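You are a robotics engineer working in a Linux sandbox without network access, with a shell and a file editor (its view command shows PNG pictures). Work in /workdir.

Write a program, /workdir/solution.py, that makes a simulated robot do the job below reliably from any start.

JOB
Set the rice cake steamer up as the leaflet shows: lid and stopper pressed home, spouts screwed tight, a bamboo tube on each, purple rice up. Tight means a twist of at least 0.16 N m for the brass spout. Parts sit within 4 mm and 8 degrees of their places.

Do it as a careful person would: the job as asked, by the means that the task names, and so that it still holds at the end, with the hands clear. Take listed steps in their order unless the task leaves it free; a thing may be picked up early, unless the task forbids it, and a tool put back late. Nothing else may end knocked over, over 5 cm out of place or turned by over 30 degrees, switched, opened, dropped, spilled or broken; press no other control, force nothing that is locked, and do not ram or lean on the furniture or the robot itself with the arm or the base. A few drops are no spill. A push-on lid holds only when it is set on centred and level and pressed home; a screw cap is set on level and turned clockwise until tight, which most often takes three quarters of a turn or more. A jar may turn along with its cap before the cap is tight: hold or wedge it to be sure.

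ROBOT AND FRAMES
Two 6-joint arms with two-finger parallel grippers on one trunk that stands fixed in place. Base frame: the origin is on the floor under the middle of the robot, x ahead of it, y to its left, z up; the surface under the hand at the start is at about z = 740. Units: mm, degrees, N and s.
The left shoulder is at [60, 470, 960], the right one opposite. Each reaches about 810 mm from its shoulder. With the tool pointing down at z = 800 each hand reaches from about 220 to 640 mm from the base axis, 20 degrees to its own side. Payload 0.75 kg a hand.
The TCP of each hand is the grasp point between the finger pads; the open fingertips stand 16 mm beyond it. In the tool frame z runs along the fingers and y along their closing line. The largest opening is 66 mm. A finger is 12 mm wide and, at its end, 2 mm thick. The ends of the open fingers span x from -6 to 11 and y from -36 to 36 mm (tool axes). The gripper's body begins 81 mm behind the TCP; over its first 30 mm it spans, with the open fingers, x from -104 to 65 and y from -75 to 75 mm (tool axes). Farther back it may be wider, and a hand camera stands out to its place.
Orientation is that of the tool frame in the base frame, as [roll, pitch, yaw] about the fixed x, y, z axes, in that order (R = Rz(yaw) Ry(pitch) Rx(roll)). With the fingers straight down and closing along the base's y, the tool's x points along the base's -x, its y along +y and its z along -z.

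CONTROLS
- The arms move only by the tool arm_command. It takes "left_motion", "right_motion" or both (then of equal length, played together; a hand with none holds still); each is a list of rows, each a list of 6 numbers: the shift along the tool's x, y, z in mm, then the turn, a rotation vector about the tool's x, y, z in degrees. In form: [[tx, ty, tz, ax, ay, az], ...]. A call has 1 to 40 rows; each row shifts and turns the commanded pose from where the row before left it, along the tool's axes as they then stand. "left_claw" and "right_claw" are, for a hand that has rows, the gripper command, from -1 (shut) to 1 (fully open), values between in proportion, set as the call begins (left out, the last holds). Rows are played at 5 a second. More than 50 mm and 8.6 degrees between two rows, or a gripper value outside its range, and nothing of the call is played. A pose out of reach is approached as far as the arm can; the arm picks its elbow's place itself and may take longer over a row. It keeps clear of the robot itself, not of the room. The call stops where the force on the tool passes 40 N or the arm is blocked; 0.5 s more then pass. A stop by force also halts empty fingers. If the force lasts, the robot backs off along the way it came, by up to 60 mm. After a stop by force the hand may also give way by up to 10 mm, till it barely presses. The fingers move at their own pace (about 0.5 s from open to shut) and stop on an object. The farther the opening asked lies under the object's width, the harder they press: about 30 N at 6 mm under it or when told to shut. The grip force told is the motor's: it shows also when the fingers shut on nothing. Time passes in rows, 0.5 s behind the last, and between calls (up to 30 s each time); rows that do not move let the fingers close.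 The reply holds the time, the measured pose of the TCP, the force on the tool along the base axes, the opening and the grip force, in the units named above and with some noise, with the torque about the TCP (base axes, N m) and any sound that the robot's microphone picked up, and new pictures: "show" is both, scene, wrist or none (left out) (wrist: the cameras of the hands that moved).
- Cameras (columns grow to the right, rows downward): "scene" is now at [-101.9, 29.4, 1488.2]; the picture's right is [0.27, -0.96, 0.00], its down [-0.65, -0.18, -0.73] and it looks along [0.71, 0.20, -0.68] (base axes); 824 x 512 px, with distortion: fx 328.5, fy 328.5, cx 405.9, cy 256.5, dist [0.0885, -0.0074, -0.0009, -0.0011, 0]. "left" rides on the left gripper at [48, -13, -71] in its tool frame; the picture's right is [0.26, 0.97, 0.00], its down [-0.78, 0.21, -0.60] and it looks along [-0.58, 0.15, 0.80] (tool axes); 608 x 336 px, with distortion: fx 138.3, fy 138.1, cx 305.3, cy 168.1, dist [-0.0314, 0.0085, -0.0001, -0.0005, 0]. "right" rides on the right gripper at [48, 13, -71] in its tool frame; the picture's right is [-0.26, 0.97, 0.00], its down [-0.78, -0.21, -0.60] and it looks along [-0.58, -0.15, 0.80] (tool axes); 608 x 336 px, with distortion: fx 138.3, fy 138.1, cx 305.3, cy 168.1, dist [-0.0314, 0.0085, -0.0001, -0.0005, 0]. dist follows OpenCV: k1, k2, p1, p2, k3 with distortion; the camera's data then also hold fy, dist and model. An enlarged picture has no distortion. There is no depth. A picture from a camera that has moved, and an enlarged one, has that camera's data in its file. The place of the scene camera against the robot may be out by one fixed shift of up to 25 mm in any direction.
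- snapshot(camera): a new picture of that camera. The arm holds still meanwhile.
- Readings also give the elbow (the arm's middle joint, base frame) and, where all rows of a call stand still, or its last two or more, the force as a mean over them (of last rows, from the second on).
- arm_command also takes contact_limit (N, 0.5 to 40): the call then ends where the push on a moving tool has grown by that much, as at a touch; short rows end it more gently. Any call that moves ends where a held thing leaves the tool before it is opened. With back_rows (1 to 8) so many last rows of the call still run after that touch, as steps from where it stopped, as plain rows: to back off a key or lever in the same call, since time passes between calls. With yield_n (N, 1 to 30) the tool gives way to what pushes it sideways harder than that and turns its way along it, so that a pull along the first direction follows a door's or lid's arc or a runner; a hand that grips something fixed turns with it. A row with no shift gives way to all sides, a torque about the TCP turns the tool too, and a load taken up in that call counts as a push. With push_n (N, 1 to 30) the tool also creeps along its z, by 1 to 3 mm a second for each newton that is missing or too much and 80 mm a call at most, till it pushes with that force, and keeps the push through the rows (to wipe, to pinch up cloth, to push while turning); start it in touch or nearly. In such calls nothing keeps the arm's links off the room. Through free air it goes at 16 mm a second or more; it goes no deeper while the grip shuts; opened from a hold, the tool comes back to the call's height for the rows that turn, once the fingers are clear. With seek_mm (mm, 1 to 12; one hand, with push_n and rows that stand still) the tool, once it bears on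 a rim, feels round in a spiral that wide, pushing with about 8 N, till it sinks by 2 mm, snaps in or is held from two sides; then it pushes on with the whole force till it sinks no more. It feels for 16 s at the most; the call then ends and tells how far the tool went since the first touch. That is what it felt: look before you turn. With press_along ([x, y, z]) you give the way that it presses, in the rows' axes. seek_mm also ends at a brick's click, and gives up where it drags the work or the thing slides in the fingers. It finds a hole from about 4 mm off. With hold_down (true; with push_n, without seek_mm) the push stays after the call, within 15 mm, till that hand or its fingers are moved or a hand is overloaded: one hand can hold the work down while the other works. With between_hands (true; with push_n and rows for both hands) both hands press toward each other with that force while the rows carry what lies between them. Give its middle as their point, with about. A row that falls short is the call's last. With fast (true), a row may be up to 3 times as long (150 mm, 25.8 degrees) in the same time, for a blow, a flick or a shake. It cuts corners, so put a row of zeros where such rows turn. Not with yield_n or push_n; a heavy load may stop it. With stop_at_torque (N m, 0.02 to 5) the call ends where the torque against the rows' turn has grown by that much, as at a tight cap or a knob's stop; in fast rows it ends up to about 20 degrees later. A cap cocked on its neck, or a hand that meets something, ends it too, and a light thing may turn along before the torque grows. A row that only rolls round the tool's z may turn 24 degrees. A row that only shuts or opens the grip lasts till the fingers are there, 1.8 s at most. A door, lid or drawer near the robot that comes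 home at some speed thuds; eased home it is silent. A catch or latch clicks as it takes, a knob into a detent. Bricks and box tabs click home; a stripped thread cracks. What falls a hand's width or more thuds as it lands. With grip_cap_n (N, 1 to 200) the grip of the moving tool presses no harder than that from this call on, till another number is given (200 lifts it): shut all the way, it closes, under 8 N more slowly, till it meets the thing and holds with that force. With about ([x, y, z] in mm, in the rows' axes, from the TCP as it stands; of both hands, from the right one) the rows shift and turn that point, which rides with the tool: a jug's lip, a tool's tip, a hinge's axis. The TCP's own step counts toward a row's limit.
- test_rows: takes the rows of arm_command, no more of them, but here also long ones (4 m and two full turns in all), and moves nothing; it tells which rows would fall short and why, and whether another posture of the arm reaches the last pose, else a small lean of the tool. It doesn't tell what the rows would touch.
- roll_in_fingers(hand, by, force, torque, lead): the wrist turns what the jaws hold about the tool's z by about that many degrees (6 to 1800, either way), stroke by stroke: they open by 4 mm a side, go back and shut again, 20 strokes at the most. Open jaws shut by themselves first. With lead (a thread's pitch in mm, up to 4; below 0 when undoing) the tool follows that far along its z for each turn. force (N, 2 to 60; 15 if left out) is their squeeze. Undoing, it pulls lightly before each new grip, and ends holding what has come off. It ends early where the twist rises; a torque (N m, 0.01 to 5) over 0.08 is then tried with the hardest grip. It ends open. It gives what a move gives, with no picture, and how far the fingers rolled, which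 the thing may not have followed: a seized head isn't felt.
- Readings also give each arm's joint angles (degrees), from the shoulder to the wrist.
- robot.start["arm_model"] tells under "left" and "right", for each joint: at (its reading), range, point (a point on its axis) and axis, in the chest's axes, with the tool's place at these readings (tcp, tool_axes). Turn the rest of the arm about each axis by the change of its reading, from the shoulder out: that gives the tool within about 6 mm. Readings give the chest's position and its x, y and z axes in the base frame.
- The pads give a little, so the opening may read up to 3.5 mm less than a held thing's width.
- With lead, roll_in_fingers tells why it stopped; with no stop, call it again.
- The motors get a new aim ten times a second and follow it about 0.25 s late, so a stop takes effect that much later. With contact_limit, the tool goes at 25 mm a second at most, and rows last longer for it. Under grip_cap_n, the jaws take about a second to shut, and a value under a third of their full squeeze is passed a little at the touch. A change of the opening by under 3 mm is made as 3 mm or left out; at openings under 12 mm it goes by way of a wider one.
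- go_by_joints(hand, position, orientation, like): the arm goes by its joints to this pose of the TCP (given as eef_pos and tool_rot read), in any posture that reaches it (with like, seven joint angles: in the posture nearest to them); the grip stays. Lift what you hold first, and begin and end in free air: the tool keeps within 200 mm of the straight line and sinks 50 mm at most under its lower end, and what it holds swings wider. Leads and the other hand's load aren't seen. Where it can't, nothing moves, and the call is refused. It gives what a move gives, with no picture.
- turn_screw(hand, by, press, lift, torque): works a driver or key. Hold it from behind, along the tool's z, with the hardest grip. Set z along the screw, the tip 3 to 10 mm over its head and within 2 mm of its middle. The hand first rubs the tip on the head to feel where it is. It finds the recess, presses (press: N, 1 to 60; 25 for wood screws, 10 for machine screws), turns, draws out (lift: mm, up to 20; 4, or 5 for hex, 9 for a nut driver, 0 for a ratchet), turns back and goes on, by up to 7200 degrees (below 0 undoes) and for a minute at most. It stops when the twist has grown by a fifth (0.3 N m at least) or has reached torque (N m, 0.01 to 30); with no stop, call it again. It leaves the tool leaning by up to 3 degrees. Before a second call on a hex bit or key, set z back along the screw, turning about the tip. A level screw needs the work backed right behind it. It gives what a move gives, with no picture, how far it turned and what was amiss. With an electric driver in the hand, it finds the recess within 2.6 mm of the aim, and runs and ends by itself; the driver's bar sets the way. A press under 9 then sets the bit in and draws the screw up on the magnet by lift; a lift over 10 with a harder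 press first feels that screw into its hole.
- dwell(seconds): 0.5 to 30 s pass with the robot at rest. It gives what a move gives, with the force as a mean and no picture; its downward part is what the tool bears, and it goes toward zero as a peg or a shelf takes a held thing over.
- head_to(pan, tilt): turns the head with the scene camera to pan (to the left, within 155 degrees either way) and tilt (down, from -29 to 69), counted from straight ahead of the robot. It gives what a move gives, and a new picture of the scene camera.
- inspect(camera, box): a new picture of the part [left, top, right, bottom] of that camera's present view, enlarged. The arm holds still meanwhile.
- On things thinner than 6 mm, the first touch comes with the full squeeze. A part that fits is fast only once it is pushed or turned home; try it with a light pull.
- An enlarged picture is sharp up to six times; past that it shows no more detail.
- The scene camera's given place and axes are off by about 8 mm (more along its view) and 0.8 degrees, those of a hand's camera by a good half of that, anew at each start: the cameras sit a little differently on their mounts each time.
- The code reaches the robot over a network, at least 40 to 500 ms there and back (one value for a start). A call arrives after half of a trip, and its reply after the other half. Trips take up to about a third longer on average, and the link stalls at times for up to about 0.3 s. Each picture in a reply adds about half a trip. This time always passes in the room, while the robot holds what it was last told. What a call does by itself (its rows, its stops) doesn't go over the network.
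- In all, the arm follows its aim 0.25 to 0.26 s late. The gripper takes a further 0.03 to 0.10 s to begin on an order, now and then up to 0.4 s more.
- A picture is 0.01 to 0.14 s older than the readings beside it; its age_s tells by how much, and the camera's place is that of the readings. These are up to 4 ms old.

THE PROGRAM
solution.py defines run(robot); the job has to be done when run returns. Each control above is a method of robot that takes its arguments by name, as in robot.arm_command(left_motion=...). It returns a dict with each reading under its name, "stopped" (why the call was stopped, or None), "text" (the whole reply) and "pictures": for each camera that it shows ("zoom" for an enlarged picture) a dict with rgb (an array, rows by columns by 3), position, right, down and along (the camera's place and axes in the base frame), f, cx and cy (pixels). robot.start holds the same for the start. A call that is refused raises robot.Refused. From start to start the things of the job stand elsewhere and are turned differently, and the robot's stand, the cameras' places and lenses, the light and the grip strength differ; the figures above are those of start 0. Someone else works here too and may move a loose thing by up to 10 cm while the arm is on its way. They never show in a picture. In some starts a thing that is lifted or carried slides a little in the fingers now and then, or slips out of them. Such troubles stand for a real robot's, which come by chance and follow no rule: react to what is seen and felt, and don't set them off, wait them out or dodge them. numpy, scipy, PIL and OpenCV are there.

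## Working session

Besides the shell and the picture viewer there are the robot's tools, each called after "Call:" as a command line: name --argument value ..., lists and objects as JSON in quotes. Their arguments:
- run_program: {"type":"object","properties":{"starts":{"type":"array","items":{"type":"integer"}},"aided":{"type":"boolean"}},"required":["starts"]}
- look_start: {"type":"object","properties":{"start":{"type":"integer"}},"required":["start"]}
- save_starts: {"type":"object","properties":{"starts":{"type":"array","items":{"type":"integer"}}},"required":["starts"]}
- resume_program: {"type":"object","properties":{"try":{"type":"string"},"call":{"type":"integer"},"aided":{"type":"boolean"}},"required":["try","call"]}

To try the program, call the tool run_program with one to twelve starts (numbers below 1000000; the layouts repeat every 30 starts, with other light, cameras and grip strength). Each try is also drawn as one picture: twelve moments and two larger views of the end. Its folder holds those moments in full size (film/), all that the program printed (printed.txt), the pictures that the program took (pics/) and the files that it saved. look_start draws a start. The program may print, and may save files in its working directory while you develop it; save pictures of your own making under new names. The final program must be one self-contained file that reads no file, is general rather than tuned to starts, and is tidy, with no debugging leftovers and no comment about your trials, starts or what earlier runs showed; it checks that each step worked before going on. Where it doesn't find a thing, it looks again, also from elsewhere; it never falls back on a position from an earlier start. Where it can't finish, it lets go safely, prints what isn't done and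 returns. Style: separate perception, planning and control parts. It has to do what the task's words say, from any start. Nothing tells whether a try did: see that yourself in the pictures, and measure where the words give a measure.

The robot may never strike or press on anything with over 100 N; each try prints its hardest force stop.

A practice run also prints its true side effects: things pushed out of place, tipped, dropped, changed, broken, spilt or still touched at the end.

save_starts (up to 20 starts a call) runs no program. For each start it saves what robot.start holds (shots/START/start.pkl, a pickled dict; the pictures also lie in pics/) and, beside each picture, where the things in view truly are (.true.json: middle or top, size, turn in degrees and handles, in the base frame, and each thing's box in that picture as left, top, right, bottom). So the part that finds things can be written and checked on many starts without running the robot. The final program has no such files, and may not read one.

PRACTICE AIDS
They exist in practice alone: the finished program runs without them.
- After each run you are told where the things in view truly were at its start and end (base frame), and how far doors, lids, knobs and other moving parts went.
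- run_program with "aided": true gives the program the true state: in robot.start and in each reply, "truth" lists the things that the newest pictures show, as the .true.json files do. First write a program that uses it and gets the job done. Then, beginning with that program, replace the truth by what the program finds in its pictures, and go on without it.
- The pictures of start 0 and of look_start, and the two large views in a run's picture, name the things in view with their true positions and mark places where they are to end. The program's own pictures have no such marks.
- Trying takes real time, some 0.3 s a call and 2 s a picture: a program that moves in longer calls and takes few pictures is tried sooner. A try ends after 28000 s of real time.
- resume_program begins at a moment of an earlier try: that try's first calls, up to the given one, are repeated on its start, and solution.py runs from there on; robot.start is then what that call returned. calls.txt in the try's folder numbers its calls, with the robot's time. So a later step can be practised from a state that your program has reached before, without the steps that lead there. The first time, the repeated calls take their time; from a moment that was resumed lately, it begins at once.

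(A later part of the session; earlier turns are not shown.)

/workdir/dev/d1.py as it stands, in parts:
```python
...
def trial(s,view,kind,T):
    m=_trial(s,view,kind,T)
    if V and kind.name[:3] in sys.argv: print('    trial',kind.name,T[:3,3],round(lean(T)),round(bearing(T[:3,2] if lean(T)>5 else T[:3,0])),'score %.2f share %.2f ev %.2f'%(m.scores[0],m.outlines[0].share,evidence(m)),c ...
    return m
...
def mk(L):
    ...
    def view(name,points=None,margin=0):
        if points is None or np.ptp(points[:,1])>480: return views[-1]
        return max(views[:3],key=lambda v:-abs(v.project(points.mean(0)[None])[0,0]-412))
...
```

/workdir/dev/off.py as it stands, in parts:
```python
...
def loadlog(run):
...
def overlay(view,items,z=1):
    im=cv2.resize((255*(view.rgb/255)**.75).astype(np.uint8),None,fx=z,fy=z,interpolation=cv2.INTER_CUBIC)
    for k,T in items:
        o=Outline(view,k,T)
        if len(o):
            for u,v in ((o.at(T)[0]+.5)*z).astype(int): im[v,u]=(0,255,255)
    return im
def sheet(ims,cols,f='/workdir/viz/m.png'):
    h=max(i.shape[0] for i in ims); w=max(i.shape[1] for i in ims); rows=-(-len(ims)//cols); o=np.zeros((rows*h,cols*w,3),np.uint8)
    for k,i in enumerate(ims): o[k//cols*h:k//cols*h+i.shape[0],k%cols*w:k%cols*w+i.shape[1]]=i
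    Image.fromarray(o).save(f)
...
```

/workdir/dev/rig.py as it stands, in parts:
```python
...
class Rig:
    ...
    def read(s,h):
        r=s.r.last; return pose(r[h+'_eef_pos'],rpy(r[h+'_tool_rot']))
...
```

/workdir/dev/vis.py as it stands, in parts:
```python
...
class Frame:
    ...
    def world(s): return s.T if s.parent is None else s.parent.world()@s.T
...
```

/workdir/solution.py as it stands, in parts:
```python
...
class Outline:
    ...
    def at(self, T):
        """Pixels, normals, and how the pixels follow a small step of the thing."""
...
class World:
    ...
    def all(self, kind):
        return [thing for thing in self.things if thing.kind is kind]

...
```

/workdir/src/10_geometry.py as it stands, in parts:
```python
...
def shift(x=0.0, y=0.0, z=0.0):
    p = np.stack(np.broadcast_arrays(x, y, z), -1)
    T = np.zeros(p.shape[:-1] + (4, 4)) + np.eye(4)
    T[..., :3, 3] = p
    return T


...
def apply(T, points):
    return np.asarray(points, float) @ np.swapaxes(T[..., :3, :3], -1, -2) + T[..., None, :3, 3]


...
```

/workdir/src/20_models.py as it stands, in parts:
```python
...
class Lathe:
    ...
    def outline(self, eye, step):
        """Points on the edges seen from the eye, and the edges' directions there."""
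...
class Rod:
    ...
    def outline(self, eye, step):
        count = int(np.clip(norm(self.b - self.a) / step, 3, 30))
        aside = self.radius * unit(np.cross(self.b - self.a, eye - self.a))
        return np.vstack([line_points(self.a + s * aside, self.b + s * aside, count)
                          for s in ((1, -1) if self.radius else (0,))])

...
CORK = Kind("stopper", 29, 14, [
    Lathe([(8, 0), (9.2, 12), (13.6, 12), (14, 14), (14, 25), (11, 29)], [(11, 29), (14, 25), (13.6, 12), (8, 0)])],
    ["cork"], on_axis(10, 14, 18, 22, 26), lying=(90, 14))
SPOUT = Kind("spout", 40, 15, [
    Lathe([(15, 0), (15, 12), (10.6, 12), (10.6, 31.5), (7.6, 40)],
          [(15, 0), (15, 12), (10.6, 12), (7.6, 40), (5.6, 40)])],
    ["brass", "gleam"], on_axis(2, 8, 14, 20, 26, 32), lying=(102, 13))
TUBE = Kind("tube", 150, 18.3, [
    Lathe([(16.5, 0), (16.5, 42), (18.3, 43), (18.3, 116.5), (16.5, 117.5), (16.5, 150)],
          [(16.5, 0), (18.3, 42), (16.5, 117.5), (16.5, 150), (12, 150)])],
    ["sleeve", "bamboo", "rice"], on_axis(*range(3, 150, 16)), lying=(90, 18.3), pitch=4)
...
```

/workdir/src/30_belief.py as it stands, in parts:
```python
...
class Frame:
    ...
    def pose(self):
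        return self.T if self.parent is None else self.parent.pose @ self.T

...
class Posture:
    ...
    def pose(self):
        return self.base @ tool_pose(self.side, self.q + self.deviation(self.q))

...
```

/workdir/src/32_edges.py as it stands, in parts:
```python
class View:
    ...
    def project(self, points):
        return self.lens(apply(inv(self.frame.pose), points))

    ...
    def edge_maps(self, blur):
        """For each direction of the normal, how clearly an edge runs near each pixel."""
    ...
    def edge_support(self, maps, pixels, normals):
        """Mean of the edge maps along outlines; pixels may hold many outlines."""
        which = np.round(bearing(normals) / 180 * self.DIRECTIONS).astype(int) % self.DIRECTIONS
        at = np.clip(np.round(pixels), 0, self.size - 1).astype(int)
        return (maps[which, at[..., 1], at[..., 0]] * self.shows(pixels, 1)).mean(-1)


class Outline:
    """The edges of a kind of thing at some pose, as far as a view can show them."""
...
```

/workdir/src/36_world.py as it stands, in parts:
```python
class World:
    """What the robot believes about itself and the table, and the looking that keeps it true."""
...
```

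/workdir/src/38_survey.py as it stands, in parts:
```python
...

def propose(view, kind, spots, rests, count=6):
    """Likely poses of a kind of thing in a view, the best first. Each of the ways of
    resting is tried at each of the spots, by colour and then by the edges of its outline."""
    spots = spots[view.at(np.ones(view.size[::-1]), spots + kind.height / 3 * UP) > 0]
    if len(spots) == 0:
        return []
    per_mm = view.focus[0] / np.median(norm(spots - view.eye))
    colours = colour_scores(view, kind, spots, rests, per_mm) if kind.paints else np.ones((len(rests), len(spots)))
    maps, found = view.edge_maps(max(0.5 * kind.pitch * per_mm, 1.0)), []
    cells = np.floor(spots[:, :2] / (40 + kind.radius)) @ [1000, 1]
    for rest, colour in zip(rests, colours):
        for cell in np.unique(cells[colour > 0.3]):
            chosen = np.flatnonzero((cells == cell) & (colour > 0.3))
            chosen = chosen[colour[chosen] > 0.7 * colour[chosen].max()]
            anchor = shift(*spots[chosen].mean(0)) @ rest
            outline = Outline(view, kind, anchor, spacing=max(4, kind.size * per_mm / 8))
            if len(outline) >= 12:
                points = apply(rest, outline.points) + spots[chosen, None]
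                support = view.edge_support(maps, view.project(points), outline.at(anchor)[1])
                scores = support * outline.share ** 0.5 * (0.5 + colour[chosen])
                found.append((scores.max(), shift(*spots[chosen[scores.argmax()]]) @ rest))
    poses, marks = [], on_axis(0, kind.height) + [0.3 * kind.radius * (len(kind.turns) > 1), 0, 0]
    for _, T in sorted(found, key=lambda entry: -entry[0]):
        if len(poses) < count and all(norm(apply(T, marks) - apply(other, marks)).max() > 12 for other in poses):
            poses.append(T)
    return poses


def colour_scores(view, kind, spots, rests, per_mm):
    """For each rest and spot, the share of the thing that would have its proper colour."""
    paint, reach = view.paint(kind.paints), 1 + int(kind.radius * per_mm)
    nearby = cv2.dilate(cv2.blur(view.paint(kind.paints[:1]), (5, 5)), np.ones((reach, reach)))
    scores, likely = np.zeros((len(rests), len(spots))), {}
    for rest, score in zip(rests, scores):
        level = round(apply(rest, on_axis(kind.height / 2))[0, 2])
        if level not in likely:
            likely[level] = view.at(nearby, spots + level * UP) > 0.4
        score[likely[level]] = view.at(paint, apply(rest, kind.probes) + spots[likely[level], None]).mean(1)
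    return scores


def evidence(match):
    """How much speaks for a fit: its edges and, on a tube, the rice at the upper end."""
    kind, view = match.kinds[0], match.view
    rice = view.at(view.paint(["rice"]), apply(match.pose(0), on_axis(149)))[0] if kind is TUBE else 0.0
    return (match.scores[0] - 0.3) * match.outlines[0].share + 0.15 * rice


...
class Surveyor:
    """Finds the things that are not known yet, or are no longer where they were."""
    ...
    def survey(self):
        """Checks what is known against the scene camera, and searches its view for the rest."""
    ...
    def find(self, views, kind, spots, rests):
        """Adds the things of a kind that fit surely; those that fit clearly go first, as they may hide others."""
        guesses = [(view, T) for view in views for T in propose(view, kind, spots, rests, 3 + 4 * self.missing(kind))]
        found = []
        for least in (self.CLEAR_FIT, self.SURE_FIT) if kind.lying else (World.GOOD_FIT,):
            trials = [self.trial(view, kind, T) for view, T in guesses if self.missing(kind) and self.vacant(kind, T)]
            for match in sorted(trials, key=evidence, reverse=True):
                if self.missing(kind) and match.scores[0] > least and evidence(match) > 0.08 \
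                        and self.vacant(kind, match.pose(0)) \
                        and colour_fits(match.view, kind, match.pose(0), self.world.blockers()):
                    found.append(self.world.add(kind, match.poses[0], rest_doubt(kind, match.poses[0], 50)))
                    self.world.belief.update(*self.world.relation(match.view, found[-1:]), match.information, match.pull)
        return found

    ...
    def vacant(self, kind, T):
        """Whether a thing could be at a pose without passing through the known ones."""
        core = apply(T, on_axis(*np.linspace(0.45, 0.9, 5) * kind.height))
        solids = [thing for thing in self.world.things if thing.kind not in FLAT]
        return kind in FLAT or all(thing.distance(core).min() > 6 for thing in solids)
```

```bash
cd /workdir; timeout 200 python3 dev/d1.py 315 222 -v tub | cut -c1-150 | head -60
```

```text
    trial tube [ 458. -272.  744.] 0 0 score 0.80 share 1.00 ev 0.65 True
    trial tube [ 506. -212.  744.] 0 0 score 0.82 share 1.00 ev 0.67 True
    trial tube [ 458. -272.  894.] 180 0 score 0.74 share 1.00 ev 0.44 True
    trial tube [ 510. -212.  894.] 180 0 score 0.77 share 1.00 ev 0.47 True
    trial tube [ 470. -276.  894.] 180 0 score 0.62 share 1.00 ev 0.32 True
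    trial tube [ 490. -288.  744.] 0 0 score 0.42 share 1.00 ev 0.12 True
    trial tube [ 490. -292.  894.] 180 0 score 0.50 share 0.95 ev 0.19 True
    trial tube [ 534. -220.  894.] 180 0 score 0.43 share 1.00 ev 0.13 True
    trial tube [ 542. -224.  744.] 0 0 score 0.43 share 1.00 ev 0.13 True
    trial tube [ 534. -316.  894.] 180 0 score 0.52 share 0.79 ev 0.18 True
    trial tube [ 466. -196.  894.] 180 0 score 0.46 share 1.00 ev 0.16 True
    trial tube [ 466. -196.  744.] 0 0 score 0.40 share 1.00 ev 0.10 True
    trial tube [ 550. -324.  744.] 0 0 score 0.37 share 0.70 ev 0.05 True
    trial tube [ 542. -240.  744.] 0 0 score 0.28 share 1.00 ev -0.02 True
    trial tube [ 542. -240.  894.] 180 0 score 0.22 share 1.00 ev -0.08 False
    trial tube [ 458. -272.  744.] 0 0 score 0.81 share 1.00 ev 0.65 True
    trial tube [ 506. -208.  744.] 0 0 score 0.81 share 1.00 ev 0.64 True
    trial tube [ 458. -272.  894.] 180 0 score 0.75 share 1.00 ev 0.45 True
    trial tube [ 514. -212.  894.] 180 0 score 0.76 share 1.00 ev 0.46 True
    trial tube [ 470. -276.  894.] 180 0 score 0.63 share 1.00 ev 0.33 True
    trial tube [ 490. -288.  744.] 0 0 score 0.43 share 1.00 ev 0.13 True
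    trial tube [ 534. -220.  894.] 180 0 score 0.40 share 1.00 ev 0.10 True
    trial tube [ 490. -292.  894.] 180 0 score 0.50 share 1.00 ev 0.20 True
    trial tube [ 546. -224.  744.] 0 0 score 0.34 share 1.00 ev 0.04 True
    trial tube [ 466. -196.  894.] 180 0 score 0.42 share 1.00 ev 0.12 True
    trial tube [ 550. -324.  894.] 180 0 score 0.37 share 1.00 ev 0.07 True
    trial tube [ 466. -196.  744.] 0 0 score 0.37 share 1.00 ev 0.07 True
    trial tube [ 550. -324.  744.] 0 0 score 0.34 share 1.00 ev 0.04 True
    trial tube [ 466. -292.  744.] 0 0 score 0.36 share 1.00 ev 0.06 True
    trial tube [ 534. -236.  744.] 0 0 score 0.25 share 1.00 ev -0.05 True
    trial tube [ 490. -288.  744.] 0 0 score 0.54 share 0.51 ev 0.12 True
    trial tube [ 490. -292.  894.] 180 0 score 0.66 share 0.51 ev 0.18 True
    trial tube [ 534. -220.  894.] 180 0 score 0.15 share 0.26 ev -0.04 True
    trial tube [ 542. -224.  744.] 0 0 score 0.14 share 0.38 ev -0.06 True
    trial tube [ 534. -316.  894.] 180 0 score 0.64 share 0.56 ev 0.19 True
    trial tube [ 466. -196.  894.] 180 0 score 0.46 share 1.00 ev 0.16 True
    trial tube [ 466. -196.  744.] 0 0 score 0.40 share 0.98 ev 0.10 True
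    trial tube [ 550. -324.  744.] 0 0 score 0.45 share 0.48 ev 0.07 True
    trial tube [ 542. -240.  744.] 0 0 score 0.16 share 0.65 ev -0.09 False
    trial tube [ 542. -240.  894.] 180 0 score 0.16 share 0.66 ev -0.09 False
    trial tube [ 490. -288.  744.] 0 0 score 0.53 share 0.53 ev 0.12 True
    trial tube [ 534. -220.  894.] 180 0 score 0.22 share 0.28 ev -0.02 True
    trial tube [ 490. -292.  894.] 180 0 score 0.66 share 0.55 ev 0.20 True
    trial tube [ 546. -224.  744.] 0 0 score 0.10 share 0.35 ev -0.07 True
    trial tube [ 466. -196.  894.] 180 0 score 0.44 share 1.00 ev 0.14 True
    trial tube [ 550. -324.  894.] 180 0 score 0.40 share 0.79 ev 0.08 True
    trial tube [ 466. -196.  744.] 0 0 score 0.36 share 1.00 ev 0.06 True
    trial tube [ 550. -324.  744.] 0 0 score 0.36 share 0.76 ev 0.04 True
    trial tube [ 534. -236.  744.] 0 0 score 0.15 share 0.63 ev -0.09 True
315 off [ 6. 12.  1.] 12 boi 0/1 tub 4 MISSING bamboo tube [510.0, -318.0, 819.0] tub 4 lid 4/1 sto 5 spo 4 spo 4 spo 4 gre 10/1 blu 7/1 19s
    trial tube [ 426. -268.  744.] 0 0 score 0.83 share 1.00 ev 0.66 True
    trial tube [ 426. -268.  894.] 180 0 score 0.77 share 1.00 ev 0.47 True
    trial tube [ 598. -232.  894.] 180 0 score 0.73 share 0.69 ev 0.30 True
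    trial tube [ 582. -228.  894.] 180 0 score 0.72 share 0.73 ev 0.31 True
    trial tube [ 582. -228.  744.] 0 0 score 0.83 share 0.67 ev 0.35 True
    trial tube [ 398. -252.  894.] 180 0 score 0.47 share 1.00 ev 0.17 True
    trial tube [ 610. -236.  894.] 180 0 score 0.53 share 0.63 ev 0.15 True
    trial tube [ 398. -252.  744.] 0 0 score 0.44 share 1.00 ev 0.14 True
    trial tube [ 618. -240.  744.] 0 0 score 0.51 share 0.48 ev 0.10 True
    trial tube [ 446. -292.  894.] 180 0 score 0.34 share 0.92 ev 0.04 True
```

View /workdir/viz/m.png

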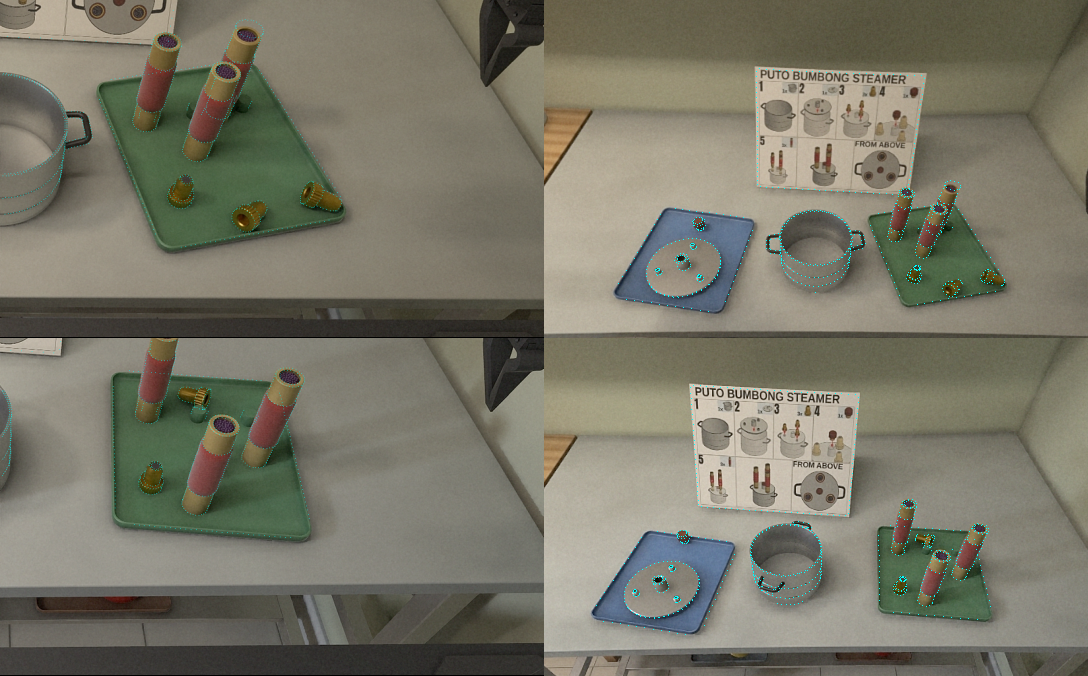

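```bash
cd /workdir; python3 - <<'E'
p='src/38_survey.py'; s=open(p).read()
s=s.replace('''def propose(view, kind, spots, rests, count=6):
    """Likely poses of a kind of thing in a view, the best first. Each of the ways of
    resting is tried at each of the spots, by colour and then by the edges of its outline."""''','''def propose(view, kind, spots, rests, known=(), count=6):
    """Likely poses of a kind of thing in a view, the best first. Each of the ways of resting is tried
    at each of the spots, by colour and then by those edges that the known things do not explain."""''')
s=s.replace('''    maps, found = view.edge_maps(max(0.5 * kind.pitch * per_mm, 1.0)), []
''','''    maps, found = view.edge_maps(max(0.5 * kind.pitch * per_mm, 1.0)) * uncovered(view, known), []
''')
s=s.replace('''def colour_scores(''','''def uncovered(view, things):
    """A mask of the picture without some things' silhouettes."""
    mask = np.ones(view.size[::-1], np.uint8)
    for thing in things:
        points = apply(thing.pose, Outline(view, thing.kind, thing.pose).points)
        if len(points) > 2:
            cv2.fillConvexPoly(mask, cv2.convexHull(view.project(points).astype(np.int32)), 0)
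    return cv2.erode(mask, np.ones((7, 7)))


def colour_scores(''')
old=s[s.index('        guesses = [(view, T)'):s.index('            for match in sorted(trials')]
s=s.replace(old,'''        found = []
        for least in (self.CLEAR_FIT, self.SURE_FIT) if kind.lying else (World.GOOD_FIT,):
            known, missing = self.world.all(TUBE, SPOUT, CORK), self.missing(kind)
            trials = [self.trial(view, kind, T) for view in views if missing
                      for T in propose(view, kind, spots, rests, known, 4 + 3 * missing) if self.vacant(kind, T)]
''')
open(p,'w').write(s)
E
export OMP_NUM_THREADS=1; (timeout 500 python3 dev/d1.py 31 62 94 125 157 188 > /tmp/a.txt 2>&1 &) ; timeout 500 python3 dev/d1.py 222 253 284 315 347 378; sleep 3; cat /tmp/a.txt
```

```text
222 off [11.  1.  1.] 11 boi 0/0 tub 10 tub 8 tub 12 lid 4/-0 sto 3 spo 7 MISSING brass spout [468.0, -296.0, 757.0] spo 10 blu 5/0 MISSING green tray [496.0, -286.0, 751.0] 15s
253 off [ 7. -1.  1.] 12 boi 0/-0 tub 3 tub 3 tub 5 lid 2/-0 sto 2 spo 3 spo 4 spo 4 blu 5/-0 gre 7/-0 14s
284 off [3. 1. 1.] 12 boi 0/2 tub 7 tub 10 tub 11 lid 12/2 sto 12 spo 6 spo 10 spo 7 blu 11/2 gre 9/2 14s
315 off [ 6. 12.  1.] 12 boi 0/1 tub 4 MISSING bamboo tube [510.0, -318.0, 819.0] tub 4 lid 4/1 sto 5 spo 4 spo 4 spo 4 gre 10/1 blu 7/1 15s
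347 off [20. -6.  1.] 12 boi 0/-0 tub 5 tub 4 tub 8 lid 3/-0 sto 3 spo 4 spo 7 spo 6 blu 7/-0 gre 8/-0 15s
378 off [8. 1. 1.] 12 boi 0/0 tub 7 tub 10 tub 13 lid 6/1 sto 6 spo 6 spo 9 spo 7 blu 6/1 gre 14/1 14s
31 off [ 4. -9.  1.] 12 boi 0/1 tub 2 tub 3 tub 5 lid 3/-0 sto 4 spo 2 spo 3 spo 3 blu 6/0 gre 5/0 15s
62 off [ -4. -18.   1.] 12 boi 0/-0 tub 3 tub 6 tub 5 lid 4/-0 sto 5 spo 3 spo 6 spo 5 blu 7/-1 gre 5/-1 14s
94 off [  8. -12.   1.] 12 boi 0/-0 tub 5 tub 6 tub 6 lid 3/-0 sto 4 spo 4 spo 5 spo 4 blu 6/0 gre 9/-0 13s
125 off [ 6. -1.  1.] 12 boi 0/0 tub 2 tub 3 tub 3 lid 4/0 sto 5 spo 2 spo 3 spo 3 blu 10/-0 gre 5/-0 13s
157 off [ 14. -17.   1.] 12 boi 0/-1 tub 5 tub 7 tub 11 lid 8/-1 sto 8 spo 5 spo 8 spo 8 blu 11/-1 gre 7/-2 18s
188 off [3. 8. 1.] 12 boi 0/-0 tub 2 tub 3 tub 4 lid 1/-0 sto 2 spo 3 spo 4 spo 3 blu 3/0 gre 5/-0 16s
```

```bash
cd /workdir; timeout 200 python3 dev/d1.py 315 -v tub | cut -c1-150 | tail -n +20 | awk '$8>-1' | sort -k13,13gr | head -14;  timeout 200 python3 dev/d1.py 315 -v tub | grep -E " 5[0-3][0-9]\. -3" | head
```

```text
    trial tube [ 466. -196.  744.] 0 0 score 0.37 share 1.00 ev 0.07 True
    trial tube [ 466. -196.  894.] 180 0 score 0.42 share 1.00 ev 0.12 True
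    trial tube [ 490. -292.  744.] 0 0 score 0.52 share 0.57 ev 0.13 True
    trial tube [ 490. -292.  744.] 0 0 score 0.53 share 0.56 ev 0.13 True
    trial tube [ 490. -292.  894.] 180 0 score 0.50 share 1.00 ev 0.20 True
    trial tube [ 490. -292.  894.] 180 0 score 0.66 share 0.51 ev 0.18 True
    trial tube [ 490. -292.  894.] 180 0 score 0.66 share 0.55 ev 0.20 True
    trial tube [ 534. -220.  894.] 180 0 score 0.40 share 1.00 ev 0.10 True
    trial tube [ 534. -316.  744.] 0 0 score 0.55 share 0.54 ev 0.16 True
    trial tube [ 534. -316.  894.] 180 0 score 0.64 share 0.56 ev 0.19 True
    trial tube [ 542. -208.  894.] 180 0 score 0.12 share 0.41 ev -0.07 True
    trial tube [ 542. -208.  894.] 180 0 score 0.24 share 0.60 ev -0.03 False
    trial tube [ 546. -224.  744.] 0 0 score 0.34 share 1.00 ev 0.04 True
    trial tube [ 550. -324.  744.] 0 0 score 0.34 share 1.00 ev 0.04 True
    trial tube [ 534. -316.  894.] 180 0 score 0.52 share 0.79 ev 0.18 True
    trial tube [ 534. -316.  894.] 180 0 score 0.64 share 0.56 ev 0.19 True
    trial tube [ 534. -316.  744.] 0 0 score 0.55 share 0.54 ev 0.16 True
```

```bash
cd /workdir; cat > /tmp/x.py <<'E'
import sys; sys.argv=['x']
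exec(open('/workdir/dev/d1.py').read().split('ims=[]')[0])
L=loadlog('013_start315'); w,views=mk(L); S=Surveyor(w); S.survey(); w.all(TUBE)[2].lost=True
v=views[2]; known=w.all(TUBE,SPOUT,CORK); per=v.focus[0]/950; maps=v.edge_maps(2*per)*uncovered(v,known)
print(per,[t.middle for t in known])
for x in range(486,545,4):
    row=[]
    for y in range(-324,-288,4):
        T=shift(x,y,744); o=Outline(v,TUBE,T); row.append(v.edge_support(maps,*o.at(T)[:2]))
    print(x,np.round(np.array(row)*100))
for T in (shift(518,-308,744),shift(514,-304,744)):
    m=S.trial(v,TUBE,T); print(m.scores,m.pose(0)[:3,3],evidence(m))
sheet([overlay(v,[(TUBE,m.pose(0))],3)[0:800,600:1400],np.repeat(cv2.resize((np.clip(maps.max(0),0,.5)*500).astype(np.uint8),None,fx=3,fy=3)[0:800,600:1400,None],3,2)],2)
E
timeout 100 python3 /tmp/x.py
```

```text
1.1076842105263158 [array([ 507.58, -209.59,  819.11]), array([ 458.05, -269.45,  819.3 ]), array([ 376.62, -407.74,  756.98]), array([ 383.61, -235.79,  763.98]), array([ 354.38, -316.33,  757.04]), array([527.71, 281.05, 758.49])]
486 [ 3.  3.  4.  3.  2.  0. -0.  3. 11.]
490 [ 3.  5.  5.  5.  3.  2.  1.  6. 15.]
494 [ 4.  5.  5.  4.  3.  1.  3. 11.  9.]
498 [ 4.  4.  3.  1.  1.  1.  6. 14.  4.]
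502 [ 4.  3.  2. -0. -1.  1. 12.  9.  2.]
506 [ 4.  2.  0. -1. -0.  5. 13.  2.  2.]
510 [ 2.  1.  0.  0.  3. 15.  8.  0.  1.]
514 [ 1.  1.  2.  6. 14. 20.  4.  1.  1.]
518 [ 1.  2.  5. 13. 30. 18.  6.  3.  0.]
522 [ 1.  1.  6. 21. 30. 13.  7.  3.  0.]
526 [-0. -0.  4. 22. 16.  8.  5.  2.  0.]
530 [-1. -1.  8. 14.  4.  3.  3.  1.  1.]
534 [-0.  1. 14.  6. -1.  1.  1.  0.  1.]
538 [ 1.  9. 13.  1.  0.  1.  0.  1.  1.]
542 [ 4. 17.  8.  1.  2.  2.  1.  1.  2.]
[0.8] [ 520.23 -308.21  743.58] 0.5106356256623447
[0.8] [ 518.09 -306.94  744.83] 0.510580344955458
```

View /workdir/viz/m.png

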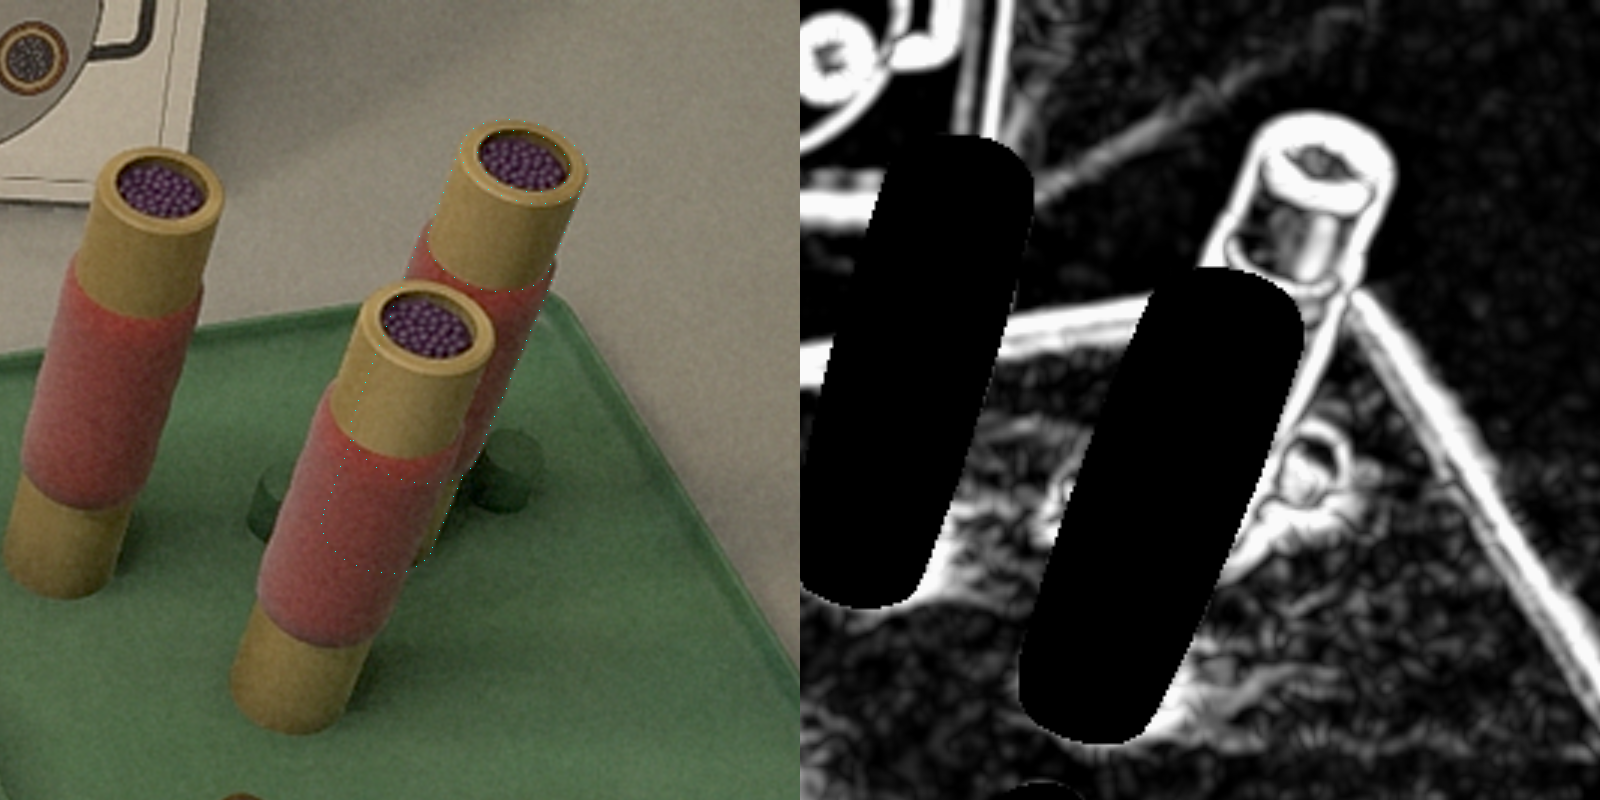

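```bash
cd /workdir; sed -i 's/paint, reach = view.paint(kind.paints), 1 + int(kind.radius \* per_mm)/paint, reach = view.paint(kind.paints), 1 + int(min(2 * kind.size, 120) * per_mm)/' src/38_survey.py; timeout 200 python3 dev/d1.py 315 31 157
```

```text
315 off [ 5. 12.  1.] 12 boi 0/1 tub 4 tub 6 tub 4 lid 5/1 sto 5 spo 4 spo 4 spo 4 gre 10/1 blu 7/1 17s
31 off [ 4. -9.  1.] 12 boi 0/1 tub 2 tub 3 tub 5 lid 3/-0 sto 4 spo 2 spo 3 spo 3 blu 6/0 gre 5/0 14s
157 off [ 14. -17.   1.] 12 boi 0/-1 tub 5 tub 7 tub 11 lid 8/-1 sto 8 spo 5 spo 8 spo 8 blu 11/-1 gre 7/-2 16s
```

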